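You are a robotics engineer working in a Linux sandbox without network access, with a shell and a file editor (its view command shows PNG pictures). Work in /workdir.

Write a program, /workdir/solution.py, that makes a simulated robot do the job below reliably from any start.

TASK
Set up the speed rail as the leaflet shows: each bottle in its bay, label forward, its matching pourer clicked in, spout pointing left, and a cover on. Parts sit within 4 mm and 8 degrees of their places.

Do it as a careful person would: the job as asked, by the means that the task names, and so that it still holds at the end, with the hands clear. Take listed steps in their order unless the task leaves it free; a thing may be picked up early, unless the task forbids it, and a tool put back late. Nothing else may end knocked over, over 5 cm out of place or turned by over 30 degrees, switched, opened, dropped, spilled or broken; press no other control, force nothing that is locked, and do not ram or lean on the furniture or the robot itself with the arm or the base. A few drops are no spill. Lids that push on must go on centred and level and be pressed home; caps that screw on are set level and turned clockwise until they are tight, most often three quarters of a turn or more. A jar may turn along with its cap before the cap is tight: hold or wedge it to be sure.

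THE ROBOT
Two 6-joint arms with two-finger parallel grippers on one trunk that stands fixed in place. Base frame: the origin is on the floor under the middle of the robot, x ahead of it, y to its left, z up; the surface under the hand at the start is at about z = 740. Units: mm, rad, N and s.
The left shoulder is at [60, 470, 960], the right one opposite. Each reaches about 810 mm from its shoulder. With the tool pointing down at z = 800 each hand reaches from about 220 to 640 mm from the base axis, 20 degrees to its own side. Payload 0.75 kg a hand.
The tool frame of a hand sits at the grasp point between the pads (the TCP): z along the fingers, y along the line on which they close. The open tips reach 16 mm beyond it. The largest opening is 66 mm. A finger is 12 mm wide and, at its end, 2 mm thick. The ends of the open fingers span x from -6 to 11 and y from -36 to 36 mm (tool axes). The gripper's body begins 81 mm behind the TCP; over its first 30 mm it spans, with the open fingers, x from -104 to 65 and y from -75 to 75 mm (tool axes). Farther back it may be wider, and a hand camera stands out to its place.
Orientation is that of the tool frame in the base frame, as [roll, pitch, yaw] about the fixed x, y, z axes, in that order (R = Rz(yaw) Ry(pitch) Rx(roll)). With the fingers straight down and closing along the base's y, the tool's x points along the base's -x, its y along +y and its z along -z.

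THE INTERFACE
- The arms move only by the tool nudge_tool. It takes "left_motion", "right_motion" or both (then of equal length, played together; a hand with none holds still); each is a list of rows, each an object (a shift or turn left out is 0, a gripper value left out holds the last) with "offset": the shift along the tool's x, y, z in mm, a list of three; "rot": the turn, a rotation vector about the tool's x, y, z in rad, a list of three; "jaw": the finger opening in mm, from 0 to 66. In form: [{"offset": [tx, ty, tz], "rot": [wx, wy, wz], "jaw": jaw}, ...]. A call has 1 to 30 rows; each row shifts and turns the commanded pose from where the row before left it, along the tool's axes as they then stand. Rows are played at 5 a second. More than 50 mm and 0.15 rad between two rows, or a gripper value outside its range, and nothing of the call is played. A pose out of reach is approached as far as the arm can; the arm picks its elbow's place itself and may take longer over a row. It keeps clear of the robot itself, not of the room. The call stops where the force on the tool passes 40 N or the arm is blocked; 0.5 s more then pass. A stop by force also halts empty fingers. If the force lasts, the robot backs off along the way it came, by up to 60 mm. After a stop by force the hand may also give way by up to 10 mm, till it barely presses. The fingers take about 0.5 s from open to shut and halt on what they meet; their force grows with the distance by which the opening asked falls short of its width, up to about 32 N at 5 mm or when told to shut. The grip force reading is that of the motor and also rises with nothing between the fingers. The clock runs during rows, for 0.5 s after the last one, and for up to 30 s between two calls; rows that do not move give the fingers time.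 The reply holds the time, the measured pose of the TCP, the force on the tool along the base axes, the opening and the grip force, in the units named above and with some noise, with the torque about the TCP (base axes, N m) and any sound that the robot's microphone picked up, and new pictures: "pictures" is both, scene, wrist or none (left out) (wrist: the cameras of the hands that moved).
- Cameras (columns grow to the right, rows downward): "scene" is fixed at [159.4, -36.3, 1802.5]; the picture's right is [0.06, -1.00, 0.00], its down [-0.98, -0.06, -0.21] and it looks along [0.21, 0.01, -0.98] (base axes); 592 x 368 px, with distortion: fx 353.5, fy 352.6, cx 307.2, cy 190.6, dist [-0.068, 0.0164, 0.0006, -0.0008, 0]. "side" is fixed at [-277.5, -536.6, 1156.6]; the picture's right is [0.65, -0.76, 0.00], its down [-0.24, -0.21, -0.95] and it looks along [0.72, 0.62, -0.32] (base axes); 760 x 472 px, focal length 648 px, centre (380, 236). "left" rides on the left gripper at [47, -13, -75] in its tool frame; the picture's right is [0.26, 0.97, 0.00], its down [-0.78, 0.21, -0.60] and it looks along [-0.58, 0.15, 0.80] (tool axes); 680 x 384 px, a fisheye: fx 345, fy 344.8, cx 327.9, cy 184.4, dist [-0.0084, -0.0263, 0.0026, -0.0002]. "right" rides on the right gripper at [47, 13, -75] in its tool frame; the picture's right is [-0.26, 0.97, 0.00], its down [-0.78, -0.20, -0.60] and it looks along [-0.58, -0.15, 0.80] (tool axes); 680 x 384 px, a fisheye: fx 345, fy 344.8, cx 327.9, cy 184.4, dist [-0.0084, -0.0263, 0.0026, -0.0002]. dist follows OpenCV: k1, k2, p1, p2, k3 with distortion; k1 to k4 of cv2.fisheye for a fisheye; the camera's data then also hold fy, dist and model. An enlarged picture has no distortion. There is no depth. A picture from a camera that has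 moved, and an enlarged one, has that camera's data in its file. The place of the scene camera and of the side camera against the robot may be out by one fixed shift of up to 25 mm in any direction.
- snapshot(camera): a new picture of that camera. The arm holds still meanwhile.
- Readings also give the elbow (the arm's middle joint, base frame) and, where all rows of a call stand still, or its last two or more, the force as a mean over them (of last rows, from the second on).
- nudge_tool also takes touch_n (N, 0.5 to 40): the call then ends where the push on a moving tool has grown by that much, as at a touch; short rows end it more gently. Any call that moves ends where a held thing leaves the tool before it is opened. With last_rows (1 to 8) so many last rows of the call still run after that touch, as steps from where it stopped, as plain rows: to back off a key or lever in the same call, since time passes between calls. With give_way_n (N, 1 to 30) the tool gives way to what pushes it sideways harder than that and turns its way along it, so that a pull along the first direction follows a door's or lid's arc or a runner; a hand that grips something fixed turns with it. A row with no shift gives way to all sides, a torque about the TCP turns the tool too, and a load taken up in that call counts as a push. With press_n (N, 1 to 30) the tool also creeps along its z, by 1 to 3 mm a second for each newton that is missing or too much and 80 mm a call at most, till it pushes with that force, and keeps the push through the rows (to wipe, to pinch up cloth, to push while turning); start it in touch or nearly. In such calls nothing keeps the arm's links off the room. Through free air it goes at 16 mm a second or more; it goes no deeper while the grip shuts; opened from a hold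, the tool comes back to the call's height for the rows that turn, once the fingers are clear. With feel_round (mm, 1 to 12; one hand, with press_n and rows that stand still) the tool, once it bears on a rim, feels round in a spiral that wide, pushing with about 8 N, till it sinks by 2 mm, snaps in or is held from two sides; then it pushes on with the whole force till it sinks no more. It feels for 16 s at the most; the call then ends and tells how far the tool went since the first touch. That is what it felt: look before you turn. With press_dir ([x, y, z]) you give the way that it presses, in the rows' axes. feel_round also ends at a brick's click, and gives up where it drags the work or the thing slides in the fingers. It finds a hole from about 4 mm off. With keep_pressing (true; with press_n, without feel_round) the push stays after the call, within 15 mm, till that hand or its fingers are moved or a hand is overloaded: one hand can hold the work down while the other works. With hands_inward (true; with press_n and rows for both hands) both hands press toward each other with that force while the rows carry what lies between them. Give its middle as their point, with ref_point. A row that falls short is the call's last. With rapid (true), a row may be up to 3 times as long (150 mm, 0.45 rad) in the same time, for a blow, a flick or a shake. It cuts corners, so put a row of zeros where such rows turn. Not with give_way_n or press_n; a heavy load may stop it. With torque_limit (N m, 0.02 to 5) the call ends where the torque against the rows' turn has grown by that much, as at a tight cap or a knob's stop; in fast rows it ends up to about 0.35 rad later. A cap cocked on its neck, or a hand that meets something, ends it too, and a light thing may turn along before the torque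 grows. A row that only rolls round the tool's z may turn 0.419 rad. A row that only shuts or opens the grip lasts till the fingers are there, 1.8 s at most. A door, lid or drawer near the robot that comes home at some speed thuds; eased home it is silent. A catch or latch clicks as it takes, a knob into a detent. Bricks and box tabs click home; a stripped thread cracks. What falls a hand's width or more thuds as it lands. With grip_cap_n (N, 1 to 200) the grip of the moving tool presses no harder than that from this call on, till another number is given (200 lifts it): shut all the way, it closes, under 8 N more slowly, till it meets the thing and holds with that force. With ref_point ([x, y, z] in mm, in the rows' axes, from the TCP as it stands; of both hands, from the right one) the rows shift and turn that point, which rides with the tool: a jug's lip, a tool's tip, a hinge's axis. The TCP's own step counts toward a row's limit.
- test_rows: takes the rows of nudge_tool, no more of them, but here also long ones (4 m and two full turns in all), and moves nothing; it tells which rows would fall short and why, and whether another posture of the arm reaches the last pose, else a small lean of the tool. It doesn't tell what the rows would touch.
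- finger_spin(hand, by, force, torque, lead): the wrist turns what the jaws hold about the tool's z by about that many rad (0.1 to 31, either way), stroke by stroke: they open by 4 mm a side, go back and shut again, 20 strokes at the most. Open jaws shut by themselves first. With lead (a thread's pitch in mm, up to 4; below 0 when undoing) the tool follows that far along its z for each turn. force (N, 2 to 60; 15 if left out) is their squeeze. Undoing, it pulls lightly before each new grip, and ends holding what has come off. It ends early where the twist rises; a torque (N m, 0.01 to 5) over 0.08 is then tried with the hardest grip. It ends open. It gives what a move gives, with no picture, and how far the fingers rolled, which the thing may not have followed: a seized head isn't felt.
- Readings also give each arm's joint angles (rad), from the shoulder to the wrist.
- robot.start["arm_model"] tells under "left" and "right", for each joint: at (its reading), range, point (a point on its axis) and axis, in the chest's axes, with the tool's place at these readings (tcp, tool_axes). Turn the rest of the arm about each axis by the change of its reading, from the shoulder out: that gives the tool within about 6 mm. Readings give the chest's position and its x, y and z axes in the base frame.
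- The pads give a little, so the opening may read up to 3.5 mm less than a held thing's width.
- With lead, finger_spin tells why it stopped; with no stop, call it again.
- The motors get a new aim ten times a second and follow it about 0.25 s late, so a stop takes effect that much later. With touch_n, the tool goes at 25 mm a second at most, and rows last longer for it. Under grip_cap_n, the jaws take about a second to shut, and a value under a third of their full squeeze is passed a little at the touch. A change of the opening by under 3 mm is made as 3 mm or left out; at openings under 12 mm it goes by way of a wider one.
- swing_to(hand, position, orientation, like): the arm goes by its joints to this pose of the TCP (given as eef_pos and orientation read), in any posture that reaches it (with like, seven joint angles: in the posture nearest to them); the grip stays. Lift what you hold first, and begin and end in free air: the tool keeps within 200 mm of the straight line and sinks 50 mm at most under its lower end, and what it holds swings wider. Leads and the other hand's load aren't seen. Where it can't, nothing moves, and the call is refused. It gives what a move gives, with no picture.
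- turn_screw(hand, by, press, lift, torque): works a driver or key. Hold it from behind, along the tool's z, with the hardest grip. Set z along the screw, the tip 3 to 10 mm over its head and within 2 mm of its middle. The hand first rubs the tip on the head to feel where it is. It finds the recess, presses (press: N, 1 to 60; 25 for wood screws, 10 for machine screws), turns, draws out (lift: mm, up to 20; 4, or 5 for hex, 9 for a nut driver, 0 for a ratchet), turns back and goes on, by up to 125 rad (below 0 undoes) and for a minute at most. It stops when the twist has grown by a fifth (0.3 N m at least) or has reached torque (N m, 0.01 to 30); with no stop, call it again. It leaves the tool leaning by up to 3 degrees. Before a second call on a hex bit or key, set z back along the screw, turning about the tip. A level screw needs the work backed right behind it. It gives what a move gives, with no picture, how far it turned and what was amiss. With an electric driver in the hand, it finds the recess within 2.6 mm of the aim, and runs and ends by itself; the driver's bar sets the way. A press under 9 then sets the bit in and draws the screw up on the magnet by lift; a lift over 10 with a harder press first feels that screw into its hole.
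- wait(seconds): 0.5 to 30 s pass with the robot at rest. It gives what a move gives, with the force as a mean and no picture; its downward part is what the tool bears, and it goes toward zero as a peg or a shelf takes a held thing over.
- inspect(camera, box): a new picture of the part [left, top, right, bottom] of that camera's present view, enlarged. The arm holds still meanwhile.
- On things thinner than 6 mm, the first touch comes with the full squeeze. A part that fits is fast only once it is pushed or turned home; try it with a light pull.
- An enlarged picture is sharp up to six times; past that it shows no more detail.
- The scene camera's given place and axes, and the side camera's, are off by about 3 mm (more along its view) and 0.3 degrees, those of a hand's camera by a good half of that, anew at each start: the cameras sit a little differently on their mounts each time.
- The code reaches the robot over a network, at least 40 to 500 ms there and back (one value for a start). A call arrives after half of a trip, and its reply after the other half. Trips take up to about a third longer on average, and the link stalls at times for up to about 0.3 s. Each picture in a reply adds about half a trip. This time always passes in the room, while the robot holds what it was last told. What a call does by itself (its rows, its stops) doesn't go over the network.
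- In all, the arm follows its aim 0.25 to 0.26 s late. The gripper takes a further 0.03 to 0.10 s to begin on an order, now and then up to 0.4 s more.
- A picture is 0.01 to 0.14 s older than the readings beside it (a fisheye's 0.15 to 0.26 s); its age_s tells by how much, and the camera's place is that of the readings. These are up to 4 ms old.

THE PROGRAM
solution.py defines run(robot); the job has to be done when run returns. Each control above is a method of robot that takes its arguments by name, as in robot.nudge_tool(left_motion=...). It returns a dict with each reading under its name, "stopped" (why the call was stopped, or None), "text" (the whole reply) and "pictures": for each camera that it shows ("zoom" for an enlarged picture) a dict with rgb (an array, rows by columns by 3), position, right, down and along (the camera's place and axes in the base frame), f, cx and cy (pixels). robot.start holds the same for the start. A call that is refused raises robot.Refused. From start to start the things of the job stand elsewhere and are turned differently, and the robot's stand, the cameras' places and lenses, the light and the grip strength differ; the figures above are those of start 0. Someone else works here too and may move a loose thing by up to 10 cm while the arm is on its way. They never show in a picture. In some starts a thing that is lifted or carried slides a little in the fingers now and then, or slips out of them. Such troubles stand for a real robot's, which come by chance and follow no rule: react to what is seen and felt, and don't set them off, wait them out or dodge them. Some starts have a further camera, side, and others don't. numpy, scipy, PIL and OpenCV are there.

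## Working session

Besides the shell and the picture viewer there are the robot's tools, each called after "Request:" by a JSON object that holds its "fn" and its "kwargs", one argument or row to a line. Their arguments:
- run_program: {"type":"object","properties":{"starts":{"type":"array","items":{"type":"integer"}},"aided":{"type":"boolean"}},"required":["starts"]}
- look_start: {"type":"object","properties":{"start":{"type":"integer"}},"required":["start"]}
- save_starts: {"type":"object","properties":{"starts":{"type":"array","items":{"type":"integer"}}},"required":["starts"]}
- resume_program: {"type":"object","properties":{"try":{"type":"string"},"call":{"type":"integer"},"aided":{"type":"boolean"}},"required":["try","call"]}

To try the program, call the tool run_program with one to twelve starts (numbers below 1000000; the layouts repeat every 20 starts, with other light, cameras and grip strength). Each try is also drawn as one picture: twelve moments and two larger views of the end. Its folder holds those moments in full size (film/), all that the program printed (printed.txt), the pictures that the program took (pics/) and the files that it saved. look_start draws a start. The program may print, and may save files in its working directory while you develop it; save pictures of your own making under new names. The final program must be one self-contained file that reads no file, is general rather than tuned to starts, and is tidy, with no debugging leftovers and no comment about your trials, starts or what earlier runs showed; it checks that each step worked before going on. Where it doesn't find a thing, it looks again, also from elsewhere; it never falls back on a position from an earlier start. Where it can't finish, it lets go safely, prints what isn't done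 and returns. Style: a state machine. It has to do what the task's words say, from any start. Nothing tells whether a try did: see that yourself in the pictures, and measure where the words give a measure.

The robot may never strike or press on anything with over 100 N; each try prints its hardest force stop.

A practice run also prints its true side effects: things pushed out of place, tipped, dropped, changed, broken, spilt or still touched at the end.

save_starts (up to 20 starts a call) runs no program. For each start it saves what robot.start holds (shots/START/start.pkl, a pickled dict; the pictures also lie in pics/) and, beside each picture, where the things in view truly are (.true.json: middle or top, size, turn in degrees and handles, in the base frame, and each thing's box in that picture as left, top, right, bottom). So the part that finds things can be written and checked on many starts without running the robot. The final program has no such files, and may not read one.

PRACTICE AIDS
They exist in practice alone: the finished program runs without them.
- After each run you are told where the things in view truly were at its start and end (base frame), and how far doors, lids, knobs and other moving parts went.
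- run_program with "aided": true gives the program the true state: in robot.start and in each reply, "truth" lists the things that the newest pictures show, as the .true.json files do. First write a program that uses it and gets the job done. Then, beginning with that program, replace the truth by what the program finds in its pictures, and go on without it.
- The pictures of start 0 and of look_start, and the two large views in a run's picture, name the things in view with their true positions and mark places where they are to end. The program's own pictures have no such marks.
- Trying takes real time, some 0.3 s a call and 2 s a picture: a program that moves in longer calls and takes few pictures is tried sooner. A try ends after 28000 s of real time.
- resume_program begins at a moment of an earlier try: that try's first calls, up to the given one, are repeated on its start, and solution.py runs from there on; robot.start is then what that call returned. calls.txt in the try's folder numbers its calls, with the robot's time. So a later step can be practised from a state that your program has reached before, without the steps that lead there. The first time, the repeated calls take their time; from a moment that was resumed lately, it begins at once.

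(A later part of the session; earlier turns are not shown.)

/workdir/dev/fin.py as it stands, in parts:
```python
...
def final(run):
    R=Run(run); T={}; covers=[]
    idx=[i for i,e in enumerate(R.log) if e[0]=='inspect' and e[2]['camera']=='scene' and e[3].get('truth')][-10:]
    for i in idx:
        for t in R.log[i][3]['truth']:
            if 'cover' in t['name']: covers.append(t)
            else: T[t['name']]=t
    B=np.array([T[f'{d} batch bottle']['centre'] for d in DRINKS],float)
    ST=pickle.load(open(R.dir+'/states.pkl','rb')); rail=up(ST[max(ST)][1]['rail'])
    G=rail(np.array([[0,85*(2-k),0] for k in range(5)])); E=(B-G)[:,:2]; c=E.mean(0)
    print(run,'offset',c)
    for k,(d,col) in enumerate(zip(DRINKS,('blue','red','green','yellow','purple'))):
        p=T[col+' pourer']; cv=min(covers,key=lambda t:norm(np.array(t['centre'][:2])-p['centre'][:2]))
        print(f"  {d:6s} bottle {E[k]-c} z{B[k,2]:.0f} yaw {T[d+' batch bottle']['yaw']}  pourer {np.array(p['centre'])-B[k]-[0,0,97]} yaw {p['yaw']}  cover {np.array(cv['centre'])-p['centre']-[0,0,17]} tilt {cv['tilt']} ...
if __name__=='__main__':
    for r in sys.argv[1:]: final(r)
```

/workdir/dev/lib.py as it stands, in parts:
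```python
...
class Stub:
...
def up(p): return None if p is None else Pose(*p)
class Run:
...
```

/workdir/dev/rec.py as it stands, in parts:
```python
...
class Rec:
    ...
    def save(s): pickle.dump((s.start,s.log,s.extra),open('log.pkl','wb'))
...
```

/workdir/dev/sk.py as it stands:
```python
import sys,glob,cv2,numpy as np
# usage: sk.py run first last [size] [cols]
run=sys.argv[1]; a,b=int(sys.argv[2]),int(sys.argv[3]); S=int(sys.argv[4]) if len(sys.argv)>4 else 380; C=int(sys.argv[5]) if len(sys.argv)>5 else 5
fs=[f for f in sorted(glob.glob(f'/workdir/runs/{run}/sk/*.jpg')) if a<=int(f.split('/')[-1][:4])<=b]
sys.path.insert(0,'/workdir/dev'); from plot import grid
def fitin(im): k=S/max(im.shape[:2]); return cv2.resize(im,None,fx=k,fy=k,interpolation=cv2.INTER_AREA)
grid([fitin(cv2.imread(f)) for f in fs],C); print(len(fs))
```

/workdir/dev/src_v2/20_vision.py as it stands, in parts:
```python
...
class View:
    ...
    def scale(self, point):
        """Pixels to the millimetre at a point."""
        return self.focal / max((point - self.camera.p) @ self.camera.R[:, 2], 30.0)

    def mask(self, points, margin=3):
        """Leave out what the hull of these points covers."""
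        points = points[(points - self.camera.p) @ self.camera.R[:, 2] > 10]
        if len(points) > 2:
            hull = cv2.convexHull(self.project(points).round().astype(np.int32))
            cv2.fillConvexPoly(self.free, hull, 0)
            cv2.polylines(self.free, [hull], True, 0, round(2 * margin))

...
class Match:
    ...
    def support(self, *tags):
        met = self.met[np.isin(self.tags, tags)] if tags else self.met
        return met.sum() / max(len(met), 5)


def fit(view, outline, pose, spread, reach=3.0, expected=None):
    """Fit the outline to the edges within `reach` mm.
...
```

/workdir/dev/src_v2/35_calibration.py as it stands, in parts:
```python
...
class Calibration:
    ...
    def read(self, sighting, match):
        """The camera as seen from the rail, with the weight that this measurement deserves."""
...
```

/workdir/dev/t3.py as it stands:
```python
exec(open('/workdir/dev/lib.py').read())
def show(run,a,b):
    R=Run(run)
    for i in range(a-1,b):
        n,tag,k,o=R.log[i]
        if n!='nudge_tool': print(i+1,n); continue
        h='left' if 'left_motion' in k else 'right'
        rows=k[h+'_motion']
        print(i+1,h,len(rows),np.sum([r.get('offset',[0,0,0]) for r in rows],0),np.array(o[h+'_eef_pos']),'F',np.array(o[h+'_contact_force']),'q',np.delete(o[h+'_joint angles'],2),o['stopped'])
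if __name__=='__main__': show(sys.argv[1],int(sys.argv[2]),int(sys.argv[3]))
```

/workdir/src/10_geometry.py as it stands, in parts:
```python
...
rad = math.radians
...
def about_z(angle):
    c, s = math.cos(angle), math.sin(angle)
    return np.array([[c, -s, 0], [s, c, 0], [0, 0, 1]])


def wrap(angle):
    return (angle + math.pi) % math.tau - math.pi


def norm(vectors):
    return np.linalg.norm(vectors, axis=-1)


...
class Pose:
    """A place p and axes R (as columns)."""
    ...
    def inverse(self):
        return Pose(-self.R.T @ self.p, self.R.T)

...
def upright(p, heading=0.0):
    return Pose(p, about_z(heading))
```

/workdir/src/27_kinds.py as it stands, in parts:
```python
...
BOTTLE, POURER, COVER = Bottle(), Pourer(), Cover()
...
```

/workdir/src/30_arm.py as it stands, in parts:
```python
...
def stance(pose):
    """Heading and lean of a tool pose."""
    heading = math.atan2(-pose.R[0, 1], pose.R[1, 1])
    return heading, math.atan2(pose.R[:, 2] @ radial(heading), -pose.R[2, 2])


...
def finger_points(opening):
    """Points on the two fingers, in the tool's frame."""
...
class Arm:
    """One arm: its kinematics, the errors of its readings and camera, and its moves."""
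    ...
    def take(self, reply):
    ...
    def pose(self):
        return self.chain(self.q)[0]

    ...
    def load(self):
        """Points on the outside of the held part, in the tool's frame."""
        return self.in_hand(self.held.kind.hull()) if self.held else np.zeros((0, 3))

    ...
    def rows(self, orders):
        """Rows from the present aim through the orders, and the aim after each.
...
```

```bash
cd /workdir; cat runs/022_start1/printed.txt | tail -5; sed -n '/^\[15[0-9]\]/,/^\[18[0-9]\]/p' runs/022_start6/out.txt | cut -c1-220 | head -20; python dev/t3.py 022_start6 162 167; echo; sed -n '/^\[61[0-9]\]/,/^\[65[0-9]\]/p' runs/022_start8/out.txt | cut -c1-220 | head -20; python dev/t3.py 022_start8 626 638; cat > dev/tr.py <<'EOF'
exec(open('/workdir/dev/lib.py').read())
R=Run(sys.argv[1]); nm=sys.argv[2]
for n in range(int(sys.argv[3]),int(sys.argv[4])+1):
    name,tag,k,o=R.log[n-1]; T=[t for t in o.get('truth') or [] if nm in t['name']]
    print(n,name,k.get('camera',''),o.get('left_gripper_width'),o.get('right_gripper_width'),[(t['centre'],t['yaw'],t['tilt']) for t in T],[l for l in o['text'].split('\n') if 'heard' in l or 'stopped' in l])
EOF
python dev/tr.py 022_start8 "green pourer" 626 642; python dev/tr.py 022_start6 "bottle" 163 166 | cut -c1-400
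```

```text
[152] missing []
[152] MOVE gin bottle right [30. 24.  0.] [ 616.17 -300.15  739.87] [239.45  16.63 740.  ] False
[155]   see bottle 2 foot0.49 body0.71 shoulder0.16 level0.71 drink0.23 neck0.51 label0.75 seam0.99
[155] sight 1.53 gin bottle: [ -0.73 -10.26   0.45] -1±2
[155] MOVE gin bottle right [30. 24.  0.] [ 613.27 -300.26  740.45] [239.45  16.63 740.  ] False
[157]   see bottle 95 body0.53 shoulder0.36 level0.79 drink0.52 neck0.60
[157] sight 94.57 gin bottle: [-0.27 -9.82  0.53] -1±2
[162] at hold [-0.39 -0.83  0.39]
[163] grip 25.8 33.5 [ 0.56 -0.1   0.06] gin bottle: [-1.27 -8.82  0.53] -1±2
[164] TROUBLE pick stopped in row 6 (right hand): the held thing left the tool; the commanded pose is now the measured one 
[180] missing []
162 right 2 [ 0.69  0.07 11.86] [ 615.1 -292.4  897. ] F [-11.1  -3.9   1.1] q [ 0.27  0.59  1.32  0.15  0.81 -0.33] None
163 right 3 [0 0 0] [ 616.  -291.7  896.7] F [-10.8  -2.5   0.6] q [ 0.27  0.59  1.31  0.15  0.81 -0.33] None
164 right 8 [-43.17   0.45 -77.17] [ 618.9 -288.9  950.4] F [-3.8 -1.3 -0.6] q [ 0.27  0.54  1.22  0.14  0.93 -0.31] stopped in row 6 (right hand): the held thing left the tool; the commanded pose is now the measured one
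165 right 3 [0 0 0] [ 618.9 -288.9  950.4] F [3.5 1.5 0.4] q [ 0.27  0.54  1.22  0.14  0.93 -0.31] None
166 right 6 [  4.83  -1.27 -59.09] [ 595.4 -303.7  994. ] F [13.4  4.  -0.2] q [ 0.26  0.43  1.25  0.13  1.04 -0.31] None
167 swing_to

626 left 2 [ 0.21  1.04 12.33] [252.  167.4 803.8] F [-0.3 -2.   3.7] q [ 1.19  0.45  1.92 -0.39  1.02  2.44] None
627 left 2 [ 0.04  0.65 11.93] [254.6 170.8 792.4] F [-0.2 -2.4  2.6] q [ 1.18  0.47  1.94 -0.4   0.98  2.44] None
628 left 3 [0 0 0] [255.  171.5 791.9] F [-0.7 -1.2  5.9] q [ 1.18  0.47  1.94 -0.4   0.98  2.45] None
629 left 6 [-16.03  -6.16 -51.6 ] [254.3 172.9 835.5] F [ 0.  -0.4 -5.8] q [ 1.18  0.37  1.92 -0.38  1.09  2.4 ] None
630 left 30 [-136.54  -88.2   -55.37] [372.3  53.7 958.4] F [-7.5  7.6 -2.5] q [ 0.88  0.31  1.57  0.18  0.83 -0.48] None
631 left 6 [-12.42   6.42  -2.19] [381.3  46.7 965. ] F [-6.4  7.1 -2.8] q [ 0.85  0.36  1.46  0.25  0.92 -0.68] None
632 left 1 [0 0 0] [381.5  46.5 965.2] F [-6.5  7.5 -2. ] q [ 0.85  0.36  1.46  0.25  0.92 -0.68] None
633 inspect
634 left 17 [-98.26  16.68  38.24] [457.1 -18.2 975.6] F [-9.5 13.6 -3.5] q [ 0.94  0.73  0.81 -0.19  1.16  0.42] None
635 left 1 [0 0 0] [457.4 -18.2 975.6] F [-10.3  14.4  -4.4] q [ 0.94  0.73  0.81 -0.19  1.17  0.42] None
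636 left 3 [0 0 0] [458.8 -17.  975.4] F [-6.4  8.8 -1.1] q [ 0.94  0.73  0.8  -0.18  1.17  0.42] None
637 left 7 [-11.37   0.12 -76.26] [ 441.1   -3.6 1032.1] F [ 3.6 -3.8 -2. ] q [ 0.95  0.64  0.78 -0.18  1.29  0.41] None
638 swing_to
626 nudge_tool  34.8 66.0 [([262.0, 183.0, 789.0], 0.0, 0)] []
627 nudge_tool  34.8 66.0 [([262.0, 183.0, 789.0], 0.0, 0)] []
628 nudge_tool  24.0 66.0 [([262.0, 183.0, 789.0], 0.0, 0)] []
629 nudge_tool  6.9 66.0 [([262.0, 185.0, 808.0], 63.0, 1)] []
630 nudge_tool  6.9 66.0 [([376.0, 59.0, 925.0], -68.0, 1)] []
631 nudge_tool  6.9 66.0 [([384.0, 52.0, 932.0], -77.0, 1)] []
632 nudge_tool  6.9 66.0 [([384.0, 52.0, 933.0], -77.0, 1)] []
633 inspect left None None [([384.0, 52.0, 933.0], -77.0, 1)] []
634 nudge_tool  6.9 66.0 [([463.0, -10.0, 941.0], -27.0, 2)] []
635 nudge_tool  6.9 66.0 [([463.0, -10.0, 941.0], -27.0, 2)] []
636 nudge_tool  34.8 66.0 [([334.0, 61.0, 765.0], 38.0, 61)] ['heard: thud']
637 nudge_tool  34.8 66.0 [([334.0, 61.0, 765.0], 38.0, 61)] []
638 swing_to  34.8 66.0 [([334.0, 61.0, 765.0], 38.0, 61)] []
639 swing_to  34.8 66.0 [([334.0, 61.0, 765.0], 38.0, 61)] []
640 nudge_tool  66.0 66.0 [([334.0, 61.0, 765.0], 38.0, 61)] []
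641 nudge_tool  66.0 66.0 [([334.0, 61.0, 765.0], 38.0, 61)] []
642 inspect scene None None [([334.0, 61.0, 765.0], 38.0, 61)] []
163 nudge_tool  66.0 25.8 [([615.0, -291.0, 820.0], 135.0, 1), ([374.0, 339.0, 820.0], 89.0, 0), ([462.0, 41.0, 824.0], -89.0, 0), ([576.0, 372.0, 820.0], 2.0, 0), ([293.0, 397.0, 820.0], -67.0, 0)] []
164 nudge_tool  66.0 0.0 [([614.0, -286.0, 820.0], 136.0, 0), ([374.0, 339.0, 820.0], 89.0, 0), ([462.0, 41.0, 824.0], -89.0, 0), ([576.0, 372.0, 820.0], 2.0, 0), ([293.0, 397.0, 820.0], -67.0, 0)] ['stopped in row 6 (right hand): the held thing left the tool; the commanded pose is now the measured one']
165 nudge_tool  66.0 52.0 [([614.0, -286.0, 820.0], 136.0, 0), ([374.0, 339.0, 820.0], 89.0, 0), ([462.0, 41.0, 824.0], -89.0, 0), ([576.0, 372.0, 820.0], 2.0, 0), ([293.0, 397.0, 820.0], -67.0, 0)] []
166 nudge_tool  66.0 52.0 [([614.0, -286.0, 820.0], 136.0, 0), ([374.0, 339.0, 820.0], 89.0, 0), ([462.0, 41.0, 824.0], -89.0, 0), ([576.0, 372.0, 820.0], 2.0, 0), ([293.0, 397.0, 820.0], -67.0, 0)] []
```

```bash
cd /workdir; cat > dev/slides.py <<'EOF'
exec(open('/workdir/dev/lib.py').read())
def slides(run,thr=2.6):
    R=Run(run); held={}; cnt=0
    for i,(name,tag,k,o) in enumerate(R.log):
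        if name!='nudge_tool' or not o.get('truth'): continue
        h='left' if 'left_motion' in k else 'right'; rows=k[h+'_motion']
        tool=Pose(o[h+'_eef_pos'],Rotation.from_euler('xyz',o[h+'_orientation']).as_matrix()); w=o[h+'_gripper_width']
        jaw=rows[0].get('jaw')
        if jaw==0:
            c=[t for t in o['truth'] if 'block' not in t['name'] and not (t['name'].endswith('bottle') and abs(w-26)>1.2 and 0)]
            t=min(c,key=lambda t:norm(np.array(t['centre'])+[0,0,70 if 'bottle' in t['name'] else 0]-tool.p)); held[h]=[t,tool,w,i+1,t['centre'][2]]; cnt+=1
        elif jaw: held.pop(h,None)
        elif h in held:
            t0,tool0,w0,n0,z0=held[h]; pred=tool(tool0.inverse()(t0['centre']))
            c=[t for t in o['truth'] if t['name']==t0['name']]
            if not c: continue
            t=min(c,key=lambda t:norm(t['centre']-pred)); d=t['centre']-pred; dy=np.degrees(wrap(rad(t['yaw']-t0['yaw'])-(tool@tool0.inverse()).heading))
            far=norm(tool.p-tool0.p)>80
            if norm(d*[.3,.3,1] if far else d)>(5 if far else thr) or abs(w-w0)>.7 or abs(t['tilt']-t0['tilt'])>(4 if far else 2.5) or abs(dy)>(6 if far else 3):
                print(run,i+1,f'+{i+1-n0}',t['name'],'rows',len(rows),'d',d,'yaw',round(dy),'tilt',t0['tilt'],t['tilt'],'w',w0,w,'height',t['centre'][2]-z0)
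            held[h]=[t,tool,w,n0,z0]
    print(run,'grips',cnt)
for r in sys.argv[1:]: slides(r)
EOF
python dev/slides.py 021_start{0,3,4,5} 022_start{6,8,9,15} | cut -c1-170
```

```text
021_start0 216 +3 berry batch bottle rows 15 d [-6.29  0.9  -0.63] yaw 0 tilt 0 0 w 26.2 26.2 height 67.0
021_start0 449 +2 purple pourer rows 22 d [ 4.47 -2.41  2.12] yaw -2 tilt 0 24 w 24.1 24.1 height 167.0
021_start0 452 +5 purple pourer rows 14 d [-0.46 -0.04 -2.36] yaw 2 tilt 24 0 w 24.1 24.1 height 177.0
021_start0 543 +3 blue pourer rows 30 d [ 0.98  2.81 -1.29] yaw 0 tilt 1 1 w 24.1 24.1 height 157.0
021_start0 544 +4 blue pourer rows 20 d [2.13 1.97 0.11] yaw 0 tilt 1 1 w 24.1 24.1 height 179.0
021_start0 635 +2 yellow pourer rows 20 d [-3.86 -1.98  0.71] yaw 0 tilt 0 12 w 23.9 23.9 height 166.0
021_start0 638 +5 yellow pourer rows 13 d [-3.6  -0.44 -1.81] yaw 1 tilt 12 0 w 23.9 23.9 height 176.0
021_start0 725 +2 green pourer rows 28 d [1.15 2.01 0.24] yaw -1 tilt 0 12 w 23.9 23.9 height 166.0
021_start0 728 +5 green pourer rows 14 d [ 0.2   0.94 -0.77] yaw 0 tilt 12 0 w 23.9 23.9 height 178.0
021_start0 777 +2 dust cover rows 21 d [-1.16 -0.87 -1.34] yaw -1 tilt 0 12 w 30.1 30.1 height 225.0
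021_start0 780 +5 dust cover rows 12 d [0.54 0.47 1.01] yaw 0 tilt 12 0 w 30.1 30.1 height 240.0
021_start0 823 +2 dust cover rows 16 d [-4.9  -3.32 -1.62] yaw 1 tilt 0 12 w 30.7 30.7 height 222.0
021_start0 826 +5 dust cover rows 17 d [3.71 3.82 1.36] yaw 0 tilt 12 1 w 30.7 30.7 height 238.0
021_start0 838 +17 dust cover rows 3 d [-0.7   1.72  0.41] yaw -5 tilt 1 8 w 30.7 30.5 height 172.0
021_start0 923 +6 dust cover rows 23 d [2.47 5.51 2.89] yaw 0 tilt 1 0 w 30.1 30.1 height 238.0
021_start0 grips 19
021_start3 174 +2 lime batch bottle rows 30 d [ -8.62 -17.76   3.37] yaw 1 tilt 1 1 w 26.6 26.6 height 80.0
021_start3 216 +2 rum batch bottle rows 30 d [  1.91 -15.27   3.11] yaw -1 tilt 1 0 w 26.6 26.6 height 100.0
021_start3 265 +1 berry batch bottle rows 8 d [ 0.42 -3.98  0.86] yaw -1 tilt 0 1 w 26.4 26.4 height 64.0
021_start3 368 +6 gin batch bottle rows 1 d [ 1.13 -0.41  0.47] yaw 0 tilt 3 0 w 26.4 26.4 height 52.0
021_start3 458 +2 gin batch bottle rows 30 d [ -0.21 -20.03   2.61] yaw 0 tilt 0 1 w 26.6 26.6 height 129.0
021_start3 504 +2 red pourer rows 25 d [-0.04  3.72 -0.39] yaw 0 tilt 0 12 w 24.2 24.2 height 180.0
021_start3 507 +5 red pourer rows 11 d [-2.87  0.01 -0.56] yaw -1 tilt 12 0 w 24.2 24.2 height 178.0
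021_start3 602 +2 yellow pourer rows 18 d [-1.44  1.44  1.83] yaw -2 tilt 0 12 w 24.3 24.3 height 168.0
021_start3 605 +5 yellow pourer rows 12 d [-2.86  2.3  -2.43] yaw -3 tilt 12 1 w 24.3 24.3 height 178.0
021_start3 697 +2 blue pourer rows 10 d [-1.62  2.11 -2.75] yaw 0 tilt 0 12 w 24.2 24.2 height 169.0
021_start3 700 +5 blue pourer rows 17 d [ 3.07 -5.24  1.04] yaw -1 tilt 12 0 w 24.2 24.2 height 179.0
021_start3 747 +5 dust cover rows 10 d [-1.6   2.23 -2.34] yaw 0 tilt 0 0 w 30.2 30.2 height 245.0
021_start3 792 +2 dust cover rows 25 d [ 2.61 -5.07  3.54] yaw -1 tilt 0 12 w 30.7 30.7 height 228.0
021_start3 795 +5 dust cover rows 20 d [-4.78 -2.25 -4.17] yaw -2 tilt 12 0 w 30.7 30.7 height 243.0
021_start3 845 +1 dust cover rows 9 d [ 2.9  -1.55 -3.28] yaw 0 tilt 0 0 w 30.1 30.1 height 72.0
021_start3 846 +2 dust cover rows 29 d [  6.32 -13.31  10.21] yaw -9 tilt 0 3 w 30.1 30.1 height 231.0
021_start3 849 +5 dust cover rows 13 d [ -0.79   0.29 -12.37] yaw 1 tilt 3 3 w 30.1 30.1 height 260.0
021_start3 852 +8 dust cover rows 1 d [-0.12 -1.25 -0.2 ] yaw 0 tilt 3 0 w 30.1 30.1 height 230.0
021_start3 900 +1 dust cover rows 9 d [ 4.35 -2.52 -3.03] yaw 0 tilt 0 0 w 30.2 30.1 height 69.0
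021_start3 902 +3 dust cover rows 14 d [-0.69  0.64  5.52] yaw -4 tilt 3 3 w 30.1 30.1 height 238.0
021_start3 905 +6 dust cover rows 22 d [ -0.47   0.14 -14.25] yaw 2 tilt 3 3 w 30.1 30.1 height 258.0
021_start3 920 +21 dust cover rows 3 d [0.46 0.8  0.91] yaw -2 tilt 1 7 w 30.1 30.4 height 176.0
021_start3 grips 18
021_start4 482 +2 berry batch bottle rows 30 d [10.33  0.21  6.28] yaw -1 tilt 1 1 w 26.3 26.3 height 76.0
021_start4 583 +2 purple pourer rows 20 d [ 2.38  0.96 -0.51] yaw 0 tilt 1 9 w 24.1 24.1 height 168.0
021_start4 586 +5 purple pourer rows 10 d [-1.43  0.64 -2.6 ] yaw -1 tilt 9 1 w 24.1 24.1 height 183.0
021_start4 630 +2 blue pourer rows 27 d [ 3.4  -1.94  2.07] yaw 0 tilt 0 12 w 24.1 24.1 height 166.0
021_start4 633 +5 blue pourer rows 14 d [-1.73 -2.26 -1.37] yaw 0 tilt 12 0 w 24.1 24.1 height 177.0
021_start4 691 +7 yellow pourer rows 1 d [-0.28  0.18 -0.08] yaw 3 tilt 0 0 w 23.8 24.1 height 31.0
021_start4 779 +2 yellow pourer rows 15 d [ 4.82 -1.89  0.42] yaw -1 tilt 0 20 w 24.1 24.1 height 164.0
021_start4 782 +5 yellow pourer rows 14 d [-2.29  0.1   0.16] yaw 2 tilt 20 0 w 24.1 24.1 height 175.0
021_start4 848 +5 dust cover rows 14 d [-2.44 -1.37 -0.18] yaw 0 tilt 0 0 w 30.0 30.0 height 241.0
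021_start4 939 +2 dust cover rows 18 d [ 3.3  -2.81  0.46] yaw 0 tilt 0 10 w 30.2 30.2 height 220.0
021_start4 942 +5 dust cover rows 18 d [-3.4   0.02 -0.05] yaw -1 tilt 10 0 w 30.2 30.2 height 242.0
021_start4 955 +18 dust cover rows 3 d [ 0.21 -0.2   0.29] yaw -1 tilt 1 4 w 30.2 30.0 height 169.0
021_start4 956 +19 dust cover rows 1 d [-0.15  0.5  -0.24] yaw 0 tilt 4 1 w 30.0 30.0 height 166.0
021_start4 1037 +1 dust cover rows 9 d [ 2.03 -1.56 -1.32] yaw 0 tilt 0 0 w 30.0 30.0 height 70.0
021_start4 1038 +2 dust cover rows 25 d [-0.87 -3.83 10.85] yaw -5 tilt 0 0 w 30.0 30.0 height 214.0
021_start4 1041 +5 dust cover rows 18 d [  2.29   1.63 -10.1 ] yaw 1 tilt 0 1 w 30.0 30.0 height 241.0
021_start4 grips 20
021_start5 119 +3 rum batch bottle rows 8 d [-3.62 -0.71 -0.75] yaw 0 tilt 0 0 w 26.4 26.4 height 69.0
021_start5 577 +2 blue pourer rows 21 d [ 3.84 -0.71 -1.07] yaw 0 tilt 0 12 w 24.0 24.0 height 165.0
021_start5 580 +5 blue pourer rows 11 d [-1.45 -0.25 -0.07] yaw -1 tilt 12 0 w 24.0 24.0 height 177.0
021_start5 622 +2 green pourer rows 24 d [ 2.01 -6.86  3.41] yaw -1 tilt 1 9 w 24.0 24.0 height 166.0
021_start5 625 +5 green pourer rows 11 d [-0.85  0.99  0.4 ] yaw 1 tilt 9 1 w 24.0 24.0 height 179.0
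021_start5 670 +2 red pourer rows 21 d [-2.38  2.43 -3.53] yaw 0 tilt 0 10 w 24.0 24.0 height 151.0
021_start5 673 +5 red pourer rows 15 d [-0.31  0.27 -1.41] yaw -1 tilt 10 0 w 24.0 24.0 height 177.0
021_start5 715 +2 dust cover rows 22 d [ 1.68  3.62 -2.1 ] yaw -1 tilt 1 12 w 29.8 29.8 height 224.0
021_start5 718 +5 dust cover rows 10 d [ 1.01 -0.6  -0.14] yaw 0 tilt 12 0 w 29.8 29.8 height 239.0
021_start5 763 +2 dust cover rows 28 d [-3.09  4.78  1.25] yaw 0 tilt 0 12 w 30.7 30.7 height 224.0
021_start5 766 +5 dust cover rows 23 d [ 3.52  4.78 -1.4 ] yaw 0 tilt 12 0 w 30.7 30.7 height 240.0
021_start5 858 +2 dust cover rows 17 d [3.59 2.7  4.55] yaw 1 tilt 0 10 w 30.7 30.7 height 208.0
021_start5 861 +5 dust cover rows 12 d [3.26 1.33 1.79] yaw -1 tilt 10 0 w 30.7 30.7 height 234.0
021_start5 912 +5 dust cover rows 21 d [3.2  4.99 0.99] yaw -1 tilt 0 1 w 30.7 30.7 height 239.0
021_start5 grips 18
022_start6 164 +1 gin batch bottle rows 8 d [ -4.98   1.16 -53.71] yaw 1 tilt 1 0 w 25.8 0.0 height 0.0
022_start6 335 +2 berry batch bottle rows 27 d [ -5.04 -17.87   3.57] yaw 0 tilt 0 0 w 26.2 26.2 height 62.0
022_start6 462 +1 syrup batch bottle rows 8 d [1.54 2.08 1.51] yaw 1 tilt 1 1 w 26.2 26.2 height 64.0
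022_start6 512 +2 red pourer rows 28 d [-10.01  -2.19   1.44] yaw -2 tilt 1 12 w 24.0 24.0 height 165.0
022_start6 515 +5 red pourer rows 11 d [ 1.93 -0.25 -1.56] yaw 1 tilt 12 0 w 24.0 24.0 height 176.0
022_start6 607 +2 blue pourer rows 22 d [11.92 -0.51  4.22] yaw 1 tilt 0 13 w 24.0 24.0 height 164.0
022_start6 610 +5 blue pourer rows 13 d [-4.   -2.37 -0.56] yaw 0 tilt 13 1 w 24.0 24.0 height 177.0
022_start6 740 +2 green pourer rows 29 d [  9.93 -17.16   0.61] yaw 2 tilt 0 0 w 24.0 24.0 height 166.0
022_start6 857 +2 dust cover rows 16 d [-3.17 -2.99 -2.9 ] yaw -1 tilt 0 10 w 30.5 30.5 height 215.0
022_start6 860 +5 dust cover rows 15 d [-3.11 -1.17 -1.45] yaw 1 tilt 10 0 w 30.5 30.5 height 242.0
022_start6 904 +2 dust cover rows 30 d [ 0.8  -2.58 -0.71] yaw -1 tilt 1 11 w 30.0 30.0 height 222.0
022_start6 908 +6 dust cover rows 19 d [-3.26 -2.52 -1.43] yaw 1 tilt 12 0 w 30.0 30.0 height 238.0
022_start6 grips 20
022_start8 119 +2 syrup batch bottle rows 25 d [  5.63  12.07 -10.69] yaw 2 tilt 1 1 w 25.8 25.8 height 69.0
022_start8 486 +2 purple pourer rows 17 d [-3.98 -0.39 -2.65] yaw 1 tilt 1 12 w 24.0 24.0 height 167.0
022_start8 489 +5 purple pourer rows 10 d [ 3.39 -0.6   1.24] yaw -1 tilt 12 1 w 24.0 24.0 height 179.0
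022_start8 532 +2 blue pourer rows 27 d [-10.71   7.38  -7.79] yaw -1 tilt 1 12 w 24.0 24.0 height 166.0
022_start8 535 +5 blue pourer rows 13 d [4.   1.48 2.71] yaw 0 tilt 12 1 w 24.0 24.0 height 177.0
022_start8 629 +1 green pourer rows 6 d [  0.75   0.56 -24.63] yaw 63 tilt 0 1 w 24.0 6.9 height 19.0
022_start8 630 +2 green pourer rows 30 d [-3.03 20.18 -7.03] yaw -2 tilt 1 1 w 6.9 6.9 height 136.0
022_start8 grips 12
022_start9 115 +2 syrup batch bottle rows 27 d [-5.64 -6.03 -8.81] yaw -1 tilt 2 0 w 26.4 26.4 height 69.0
022_start9 165 +2 berry batch bottle rows 30 d [-15.39  -2.91  -2.2 ] yaw -1 tilt 0 0 w 26.4 26.4 height 68.0
022_start9 536 +2 blue pourer rows 27 d [-0.23 -4.72  4.31] yaw -2 tilt 0 12 w 24.0 24.0 height 166.0
022_start9 539 +5 blue pourer rows 13 d [-1.79 -0.86 -2.83] yaw -1 tilt 12 1 w 24.0 24.0 height 179.0
022_start9 723 +2 green pourer rows 26 d [-3.57 -9.52  5.32] yaw -2 tilt 1 10 w 24.0 24.0 height 168.0
022_start9 726 +5 green pourer rows 16 d [0.43 0.49 1.69] yaw 0 tilt 10 1 w 24.0 24.0 height 178.0
022_start9 770 +2 dust cover rows 26 d [1.45 1.59 2.62] yaw 0 tilt 0 12 w 30.6 30.6 height 223.0
022_start9 773 +5 dust cover rows 11 d [-0.89 -1.78 -0.53] yaw -1 tilt 12 1 w 30.6 30.6 height 242.0
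022_start9 816 +2 dust cover rows 20 d [ 0.63 -3.85  5.09] yaw 0 tilt 0 1 w 30.3 30.3 height 223.0
022_start9 819 +5 dust cover rows 18 d [-2.59  0.7  -4.01] yaw -1 tilt 1 0 w 30.3 30.3 height 242.0
022_start9 861 +2 dust cover rows 18 d [-0.35  1.67  0.77] yaw -1 tilt 0 10 w 30.8 30.8 height 205.0
022_start9 864 +5 dust cover rows 13 d [ 2.52  0.43 -1.82] yaw 0 tilt 10 1 w 30.8 30.8 height 242.0
022_start9 958 +2 dust cover rows 16 d [-2.54 -2.56  2.04] yaw -1 tilt 0 9 w 30.4 30.4 height 224.0
022_start9 961 +5 dust cover rows 18 d [-1.5   1.3  -5.14] yaw -1 tilt 9 0 w 30.4 30.4 height 241.0
022_start9 grips 20
022_start15 249 +2 gin batch bottle rows 30 d [ 0.17 -1.15 -5.57] yaw 1 tilt 1 1 w 25.7 25.7 height 100.0
022_start15 590 +2 purple pourer rows 27 d [-1.    0.3   1.41] yaw 1 tilt 0 12 w 24.1 24.1 height 169.0
022_start15 593 +5 purple pourer rows 12 d [-0.29  0.33 -0.32] yaw -1 tilt 12 0 w 24.1 24.1 height 179.0
022_start15 634 +2 blue pourer rows 25 d [ 3.84 -2.05  2.67] yaw 0 tilt 0 12 w 24.1 24.1 height 166.0
022_start15 637 +5 blue pourer rows 13 d [-2.25 -0.07 -1.79] yaw 0 tilt 12 0 w 24.1 24.1 height 177.0
022_start15 729 +2 green pourer rows 22 d [ 2.6  -3.12  1.13] yaw -1 tilt 0 10 w 24.1 24.1 height 167.0
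022_start15 732 +5 green pourer rows 16 d [0.89 0.49 2.01] yaw 1 tilt 10 0 w 24.1 24.1 height 178.0
022_start15 779 +2 dust cover rows 27 d [-1.    0.14 -1.91] yaw 0 tilt 0 10 w 29.7 29.7 height 219.0
022_start15 782 +5 dust cover rows 10 d [-0.25 -0.11  0.35] yaw -1 tilt 10 0 w 29.7 29.7 height 240.0
022_start15 827 +2 dust cover rows 30 d [-1.31 -0.5  -0.94] yaw -7 tilt 0 10 w 30.4 29.7 height 213.0
022_start15 831 +6 dust cover rows 15 d [-0.    0.13  0.24] yaw 1 tilt 10 1 w 29.7 29.7 height 239.0
022_start15 grips 20
```

```bash
cd /workdir; cat > dev/inh.py <<'EOF'
import sys,re,numpy as np
np.set_printoptions(precision=1,suppress=True)
for r in sys.argv[1:]:
    L=open(f'/workdir/runs/{r}/out.txt').read().split('\n'); rows=[]; 
    for i,l in enumerate(L):
        if re.match(r'\[\d+\] in hand',l) and 'None' not in l:
            v=[np.array(x.split(),float) for x in re.findall(r'\[([^\]]*)\]',l)]; a=re.findall(r'\] (-?[\d.]+) tilt (\d+)',l)
            rows.append((int(v[0][0]),L[i-1].split()[4],v[1],v[3],v[4],float(a[0][0]),float(a[1][0]),int(a[1][1]),L[i-1]))
    if not rows: continue
    c=np.median([x[4] for x in rows],0)
    for n,k,d,was,now,y0,y1,tl,see in rows:
        if np.linalg.norm(d)>3 or np.linalg.norm(now-c)>2.6 or tl>1 or (k!='cover' and abs(y1)>3): print(r,n,k,'corr',d,'was',was-c,'now',now-c,'yaw',y0 if k!='cover' else '',y1 if k!='cover' else '','tilt',tl)
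EOF
python dev/inh.py 021_start{0,3,4,5} 022_start{6,8,9,15}; sed -n '/^\[57[0-9]\]/,/^\[61[0-9]\]/p' runs/022_start9/out.txt | grep -v missing | cut -c1-180 | head -14
```

```text
021_start0 400 bottle corr [-0.8 -0.8  0.6] was [-1.9 -0.2 -0. ] now [-2.6 -1.   0.6] yaw 0.6 0.6 tilt 1
021_start0 549 pourer corr [-0.1 -0.6  0.8] was [-2.7  1.2  0.5] now [-2.9  0.6  1.2] yaw -0.3 0.4 tilt 0
021_start0 640 pourer corr [-2.1 -1.6  1.6] was [ 2.4  2.4 -1.3] now [0.3 0.9 0.4] yaw 2.7 1.9 tilt 0
021_start0 686 pourer corr [-1.3  0.1  0.3] was [-1.2 -1.8 -1.1] now [-2.5 -1.8 -0.8] yaw -0.8 0.5 tilt 1
021_start0 782 cover corr [ 1.3  0.4 -1.3] was [-2.7  0.7 -0.8] now [-1.4  1.1 -2.2] yaw   tilt 0
021_start0 828 cover corr [ 2.4 -1.7 -2.4] was [ 0.1  1.9 -0.8] now [ 2.5  0.2 -3.2] yaw   tilt 1
021_start0 925 cover corr [-0.2  1.8 -2. ] was [ 1.   1.5 -0.5] now [ 0.8  3.3 -2.5] yaw   tilt 0
021_start3 124 bottle corr [ 1.  -0.   0.6] was [-0.6  2.9 -0.3] now [0.5 2.8 0.3] yaw -0.1 -0.0 tilt 0
021_start3 269 bottle corr [0.1 0.6 0.9] was [-3.5 -2.1 -0.6] now [-3.3 -1.5  0.3] yaw -1.3 -1.3 tilt 1
021_start3 367 bottle corr [ 1.1 -0.1 -0.5] was [-1.4 -2.1 -1.9] now [-0.4 -2.2 -2.5] yaw -0.7 -0.6 tilt 3
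021_start3 415 bottle corr [ 0.5 -0.6 -0.1] was [2.1 4.1 0.8] now [2.6 3.5 0.8] yaw -0.6 -0.4 tilt 3
021_start3 656 pourer corr [ 1.4 -1.2  3. ] was [-2.1  0.3 -4.2] now [-0.6 -0.9 -1.2] yaw -0.2 -0.1 tilt 2
021_start3 797 cover corr [ 1.1  1.5 -2.1] was [ 1.6  0.5 -0.2] now [ 2.7  2.  -2.2] yaw   tilt 0
021_start3 851 cover corr [ 3.4  2.3 -0.9] was [-0.3 -0.7 -1.6] now [ 3.1  1.7 -2.5] yaw   tilt 3
021_start3 907 cover corr [1.2 0.8 0.9] was [-0.9 -1.2 -2.3] now [ 0.4 -0.4 -1.4] yaw   tilt 3
021_start3 961 cover corr [-0.8 -1.9 -1.6] was [-1.9  0.1 -0.4] now [-2.7 -1.8 -2. ] yaw   tilt 1
021_start4 396 bottle corr [ 0.3  0.4 -3.6] was [-0.4 -0.8  3.3] now [-0.1 -0.4 -0.3] yaw 2.0 2.0 tilt 0
021_start4 588 pourer corr [ 0.3 -3.3  3.2] was [-1.5  2.8 -4.1] now [-1.2 -0.5 -0.9] yaw -0.3 -0.3 tilt 1
021_start4 896 cover corr [ 1.4  0.3 -1.8] was [ 1.6  1.8 -1.4] now [ 2.9  2.2 -3.2] yaw   tilt 0
021_start4 944 cover corr [ 1.9 -0.5  0.5] was [ 0.1 -0.1 -2.3] now [ 2.1 -0.7 -1.8] yaw   tilt 1
021_start4 994 cover corr [-0.7 -2.1  2.2] was [ 0.4 -0.1 -1.3] now [-0.2 -2.3  0.9] yaw   tilt 1
021_start4 1043 cover corr [ 3.   1.2 -1.8] was [-2.8 -1.3 -0.7] now [ 0.2 -0.1 -2.5] yaw   tilt 1
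021_start5 404 bottle corr [-2.1  0.8  2.3] was [ 2.4 -0.6 -2.9] now [ 0.3  0.2 -0.6] yaw 0.8 0.8 tilt 1
021_start5 720 cover corr [ 1.1 -1.2 -3.3] was [-1.8  1.3  2.5] now [-0.7  0.1 -0.8] yaw   tilt 0
021_start5 768 cover corr [-0.6  2.5 -2.2] was [ 1.  -1.   0.2] now [ 0.4  1.5 -2. ] yaw   tilt 0
021_start5 815 cover corr [ 0.8 -2.9 -2.9] was [-0.8  1.9  2.5] now [-0.  -1.  -0.4] yaw   tilt 0
021_start5 863 cover corr [ 2.6  2.1 -2.4] was [-0.2 -1.   0.5] now [ 2.4  1.1 -1.9] yaw   tilt 1
022_start6 197 bottle corr [-0.2 -0.6  0.5] was [0.3 3.  0.9] now [0.1 2.3 1.5] yaw -0.6 -0.6 tilt 1
022_start6 247 bottle corr [-0.8 -0.2 -0.5] was [3.9 0.2 0.3] now [ 3.1  0.  -0.2] yaw -0.9 -0.8 tilt 1
022_start6 337 bottle corr [ 0.  -0.2 -0.1] was [-2.4  3.8 -1.5] now [-2.3  3.6 -1.6] yaw -0.9 -0.8 tilt 0
022_start6 380 bottle corr [-1.  -0.9  2.1] was [-2.5  0.9 -0.8] now [-3.6 -0.   1.4] yaw 4.4 4.4 tilt 0
022_start6 419 bottle corr [-0.9 -0.2  1.2] was [-2.5  1.3 -0.3] now [-3.5  1.1  0.9] yaw -1.0 -0.9 tilt 1
022_start6 466 bottle corr [0.4 0.1 0.5] was [-3.  -1.7 -0.7] now [-2.5 -1.6 -0.2] yaw -0.8 -0.8 tilt 1
022_start6 568 pourer corr [-0.3 -0.3  2.3] was [-3.5  0.2 -1.5] now [-3.8 -0.1  0.8] yaw 2.2 0.4 tilt 0
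022_start6 652 pourer corr [ 0.7 -0.3  0.4] was [-0.5  2.9 -1.2] now [ 0.1  2.6 -0.8] yaw 1.4 -0.3 tilt 0
022_start6 811 cover corr [ 1.1 -1.   0.3] was [ 1.7 -0.6 -1. ] now [ 2.8 -1.7 -0.7] yaw   tilt 1
022_start6 956 cover corr [ 0.9 -2.3 -2.3] was [-0.5  0.7  0.5] now [ 0.4 -1.6 -1.8] yaw   tilt 0
022_start6 1004 cover corr [ 1.8  0.2 -0.1] was [ 0.9  0.7 -1.4] now [ 2.7  0.9 -1.6] yaw   tilt 0
022_start8 400 bottle corr [-0.7  1.1 -0.3] was [ 3.3 -1.9 -1. ] now [ 2.6 -0.8 -1.2] yaw 1.2 1.1 tilt 0
022_start9 394 bottle corr [-0.5  0.9 -0.5] was [ 1.4 -1.9  1.4] now [ 0.8 -1.   0.9] yaw 3.1 3.1 tilt 1
022_start9 496 pourer corr [-2.2 -1.8  3. ] was [ 0.8  1.7 -3.2] now [-1.4 -0.1 -0.2] yaw 1.8 -0.3 tilt 0
022_start9 680 pourer corr [-2.  -0.7  2.5] was [ 1.5  0.6 -2.2] now [-0.5 -0.   0.2] yaw -6.2 -2.6 tilt 0
022_start9 866 cover corr [ 2.   1.9 -1.6] was [ 0.4 -1.  -0.7] now [ 2.4  0.8 -2.2] yaw   tilt 1
022_start15 252 bottle corr [-0.2  0.3 -4.5] was [0.6 0.  5.1] now [0.5 0.3 0.6] yaw -0.9 -0.9 tilt 1
022_start15 447 bottle corr [-0.2  1.   0. ] was [-1.8 -0.1  0.1] now [-2.   0.8  0.1] yaw 3.7 3.7 tilt 0
022_start15 784 cover corr [ 1.4  1.4 -1. ] was [ 1.5 -1.  -0.7] now [ 2.9  0.4 -1.7] yaw   tilt 0
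022_start15 978 cover corr [ 1.6 -0.7 -1.8] was [ 0.6 -1.1  0.2] now [ 2.2 -1.8 -1.6] yaw   tilt 0
022_start15 1024 cover corr [ 2.  -0.8 -1.4] was [ 0.3 -0.8 -1.1] now [ 2.3 -1.6 -2.4] yaw   tilt 0
[570] MOVE syrup pourer right [ 60.    34.   -22.47] [307.44 175.73 772.05] [515.04 -49.01 904.3 ] True
[573]   see pourer 41 flange0.51 collar0.44
[573] sight 41.29 syrup pourer: [ 7.4   2.34 -0.03] -1±2
[578] at hold [ 0.08 -0.09  0.43]
[579] grip 0.0 32.6 [1.21 1.14 1.42] syrup pourer: [18.4  19.34 -0.03] 4±2
[579] TROUBLE pick the syrup pourer is not in the grip 
[599] MOVE syrup pourer right [ 40.    44.   -18.47] [295.7  157.91 772.03] [515.04 -49.01 904.3 ] True
[602]   see pourer 18 flange0.43 collar0.26 spout0.59 tip0.08
[602] sight 18.19 syrup pourer: [13.62  5.53 -0.07] -1±2
[606] at hold [ 0.54 -0.58  0.69]
[607] grip 21.1 33.2 [1.75 0.44 1.47] syrup pourer: [15.62  8.53 -0.07] 8±2
[607] TROUBLE pick the syrup pourer is not in the grip 
[624] MOVE syrup pourer left [80.  0.  0.] [293.49 153.93 771.95] [341.04  61.47 772.  ] False
[626]   see pourer 1 flange0.87 collar0.57 spout0.76 tip0.75
```

```bash
cd /workdir; python - <<'EOF'
exec(open('/workdir/dev/lib.py').read())
R=Run('022_start9'); last=None
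for n in range(560,len(R.log)):
    name,tag,k,o=R.log[n-1]; T={t['name']:(t['centre'],t['yaw'],t['tilt']) for t in o.get('truth') or [] if 'block' in t['name'] or 'yellow' in t['name'] or 'green p' in t['name']}
    if len(T)==3 and T!=last and n<630: print(n,name,o.get('right_eef_pos'),o.get('right_contact_force'),list(T.values())); last=T
print([ (t['centre'],t['yaw']) for t in R.log[-3][3]['truth'] if 'block' in t['name']])
EOF
python dev/sk.py 022_start9 570 626 500 3
```

```text
571 nudge_tool [271.2, -79.0, 908.7] [-3.1, -7.0, 0.8] [([281.0, 226.0, 789.0], 8.0, 0), ([302.0, 178.0, 789.0], -67.0, 0), ([322.0, 131.0, 756.0], -67.0, 0)]
579 nudge_tool [305.0, 179.0, 795.9] [1.2, 2.1, 2.3] [([268.0, 204.0, 789.0], 13.0, 0), ([291.0, 161.0, 789.0], -72.0, 2), ([313.0, 113.0, 756.0], -64.0, 0)]
580 nudge_tool [305.2, 178.7, 795.6] [-4.6, -14.7, 2.4] [([268.0, 204.0, 789.0], 13.0, 0), ([291.0, 161.0, 789.0], -71.0, 0), ([313.0, 113.0, 756.0], -64.0, 0)]
581 nudge_tool [288.9, 149.8, 840.8] [6.2, 18.8, -4.4] [([267.0, 204.0, 789.0], 13.0, 0), ([290.0, 160.0, 789.0], -71.0, 0), ([313.0, 112.0, 756.0], -64.0, 0)]
607 nudge_tool [299.6, 162.2, 794.8] [-0.1, -4.4, 2.6] [([267.0, 203.0, 789.0], 14.0, 0), ([288.0, 157.0, 789.0], -80.0, 2), ([313.0, 112.0, 756.0], -63.0, 0)]
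608 nudge_tool [298.8, 162.3, 793.3] [-3.0, -13.7, 2.7] [([267.0, 203.0, 789.0], 14.0, 0), ([289.0, 157.0, 789.0], -80.0, 0), ([313.0, 112.0, 756.0], -63.0, 0)]
609 nudge_tool [267.7, 134.9, 832.9] [3.3, 15.9, -5.5] [([266.0, 202.0, 789.0], 14.0, 0), ([288.0, 156.0, 789.0], -80.0, 0), ([312.0, 111.0, 756.0], -63.0, 0)]
[]
3
```

View /workdir/dev/a.png

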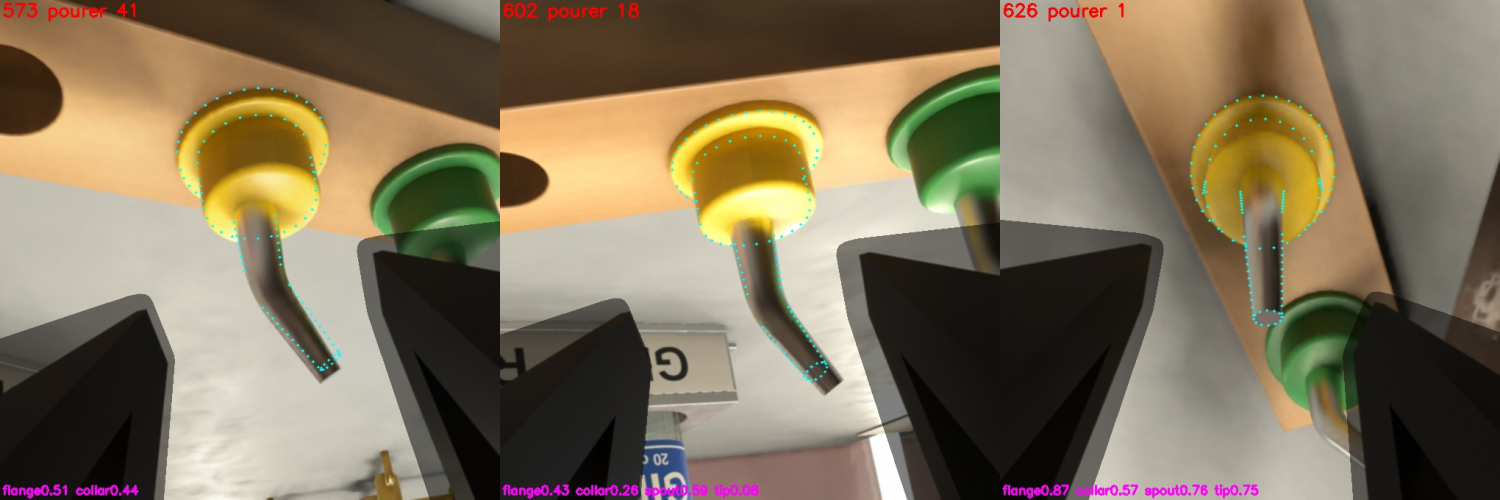

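```bash
cd /workdir; cat > dev/t12.py <<'EOF'
exec(open('/workdir/dev/lib.py').read())
K={'bottle':BOTTLE,'pourer':POURER,'cover':COVER}
def cases(run):
    R=Run(run); ST=pickle.load(open(R.dir+'/states.pkl','rb')); S=ST[max(ST)][1]; arms={}
    for nm,e in zip(('left','right'),S['errors']): arms[nm]=Arm(Stub(R.start),nm); arms[nm].errors=e
    def at(n,h):
        while h+'_eef_pos' not in R.log[n-1][3] or R.log[n-1][0]=='inspect': n-=1
        arms[h].take(R.log[n-1][3]); return arms[h].pose,arms[h].opening
    def view(n,cam,h):
        v=R.view(n); v.camera=up(cam); tool,w=at(n,h)
        for f in finger_points(w): v.mask(tool(f),1.5*v.scale(tool.p))
        return v,tool
    for i,(name,tag,k,o) in enumerate(R.log):
        if name=='nudge_tool':
            h='left' if 'left_motion' in k else 'right'
            if k[h+'_motion'][0].get('jaw')==0:
                n=i+1; a=[e for e in R.extra if e[0]<n][-1]; b=[e for e in R.extra if e[0]>n and e[1].startswith('in hand')]
                nxt=[j+1 for j,e in enumerate(R.log) if j>i and e[0]=='nudge_tool' and (e[2].get(h+'_motion') or [{}])[0].get('jaw')]
                ok=b and nxt and b[0][0]<nxt[0]
                yield dict(run=run,n=n,kind=K[a[1].split()[0]],h=h,sight=lambda a=a,h=h:view(a[0],a[2],h),pose=up(a[3]),tool=at(n,h)[0],
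                           hand=(lambda b=b,h=h:view(b[0][0],b[0][2],h)) if ok else None,inhand=at(b[0][0],h)[0].inverse()@up(b[0][3]) if ok else None,hn=b[0][0] if ok else None,R=R)
if __name__=='__main__':
  out=[]
  for run in sys.argv[1:]:
    for c in cases(run):
        kind=c['kind']; v,tool=c['sight'](); row=[]
        if not c['inhand']: continue
        meas=(c['tool']@c['inhand'])([0,0,kind.grip]); hd,ln=stance(c['tool'])
        for sz,st in ((.15,.002),(3,.002),(3,.015),(1,.008)):
            sp=[10,10,sz,st,st,.1]; p0=upright([*c['pose'].p[:2],round(c['pose'].p[2]/4)*4],c['pose'].heading)
            m=fit(v,kind.outline,p0,sp,3); m=fit(v,kind.outline,m.pose,sp,1.5,p0)
            row+=[*(about_z(-hd)@(m.pose([0,0,kind.grip])-meas))[[0,2]],m.support(),m.pose.p[2]-p0.p[2]]
        out.append(([BOTTLE,POURER,COVER].index(kind),np.degrees(ln),*row))
  out=np.array(out); np.save('/tmp/o.npy',out)
  for k in range(3):
    for lo,hi in ((-9,18),(18,60)):
        x=out[(out[:,0]==k)&(out[:,1]>lo)&(out[:,1]<=hi)]; print(k,lo,len(x))
        for j in range(4): y=x[:,2+4*j:6+4*j]; print('   mean',y.mean(0),'sd',y.std(0)[[0,1,3]],'max',np.abs(y[:,:2]).max(0))
EOF
time python dev/t12.py 021_start{0,3,4,5} 022_start{6,8,9,15}
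```

```text
0 -9 36
   mean [-0.04 -0.39  0.55  0.07] sd [0.88 1.07 0.29] max [2.04 3.54]
   mean [-0.14 -0.15  0.57  0.31] sd [0.74 0.94 1.15] max [1.66 3.81]
   mean [-0.18 -0.11  0.57  0.34] sd [0.72 0.95 1.16] max [1.76 3.82]
   mean [-0.16 -0.15  0.57  0.3 ] sd [0.73 0.94 1.08] max [1.79 3.81]
0 18 27
   mean [ 0.18 -0.82  0.55  0.18] sd [0.93 1.29 0.19] max [2.64 4.54]
   mean [-0.18 -0.2   0.58  0.79] sd [0.69 1.16 0.91] max [1.62 4.87]
   mean [-0.23 -0.17  0.58  0.83] sd [0.74 1.12 0.97] max [1.75 4.87]
   mean [-0.19 -0.21  0.58  0.79] sd [0.71 1.14 0.89] max [1.71 4.85]
1 -9 27
   mean [-0.05 -0.78  0.74  0.2 ] sd [0.79 0.48 0.12] max [2.18 1.77]
   mean [-0.33 -0.18  0.77  0.8 ] sd [0.78 0.44 0.47] max [2.45 1.22]
   mean [-0.29 -0.28  0.78  0.7 ] sd [0.82 0.43 0.49] max [2.47 1.28]
   mean [-0.27 -0.32  0.78  0.66] sd [0.81 0.42 0.44] max [2.44 1.28]
1 18 17
   mean [ 0.77 -1.42  0.7   0.22] sd [1.42 1.11 0.15] max [3.69 3.35]
   mean [-0.37 -0.23  0.8   1.41] sd [0.62 0.72 1.14] max [1.27 2.45]
   mean [-0.4  -0.21  0.8   1.43] sd [0.62 0.71 1.16] max [1.22 2.43]
   mean [-0.33 -0.28  0.8   1.36] sd [0.64 0.69 1.08] max [1.2  2.33]
2 -9 7
   mean [-1.61  1.67  0.6  -0.06] sd [0.75 1.02 0.12] max [2.83 3.27]
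   mean [-0.64 -1.34  0.57 -3.08] sd [1.   2.19 2.45] max [2.05 3.68]
   mean [-1.59 -0.21  0.61 -1.93] sd [0.74 1.24 1.25] max [2.93 1.99]
   mean [-1.44  1.22  0.63 -0.52] sd [0.72 0.56 0.89] max [2.66 2.01]
2 18 29
   mean [-1.37  0.94  0.68 -0.03] sd [1.12 1.09 0.15] max [3.6  2.86]
   mean [-1.06  0.38  0.69 -0.58] sd [1.14 1.2  1.11] max [3.12 2.68]
   mean [-1.05 -0.03  0.7  -0.99] sd [1.1 1.3 1.1] max [3.15 2.72]
   mean [-1.18  0.72  0.71 -0.24] sd [1.09 1.06 0.81] max [3.16 2.73]
real	0m15.609s
user	0m15.331s
sys	0m0.230s
```

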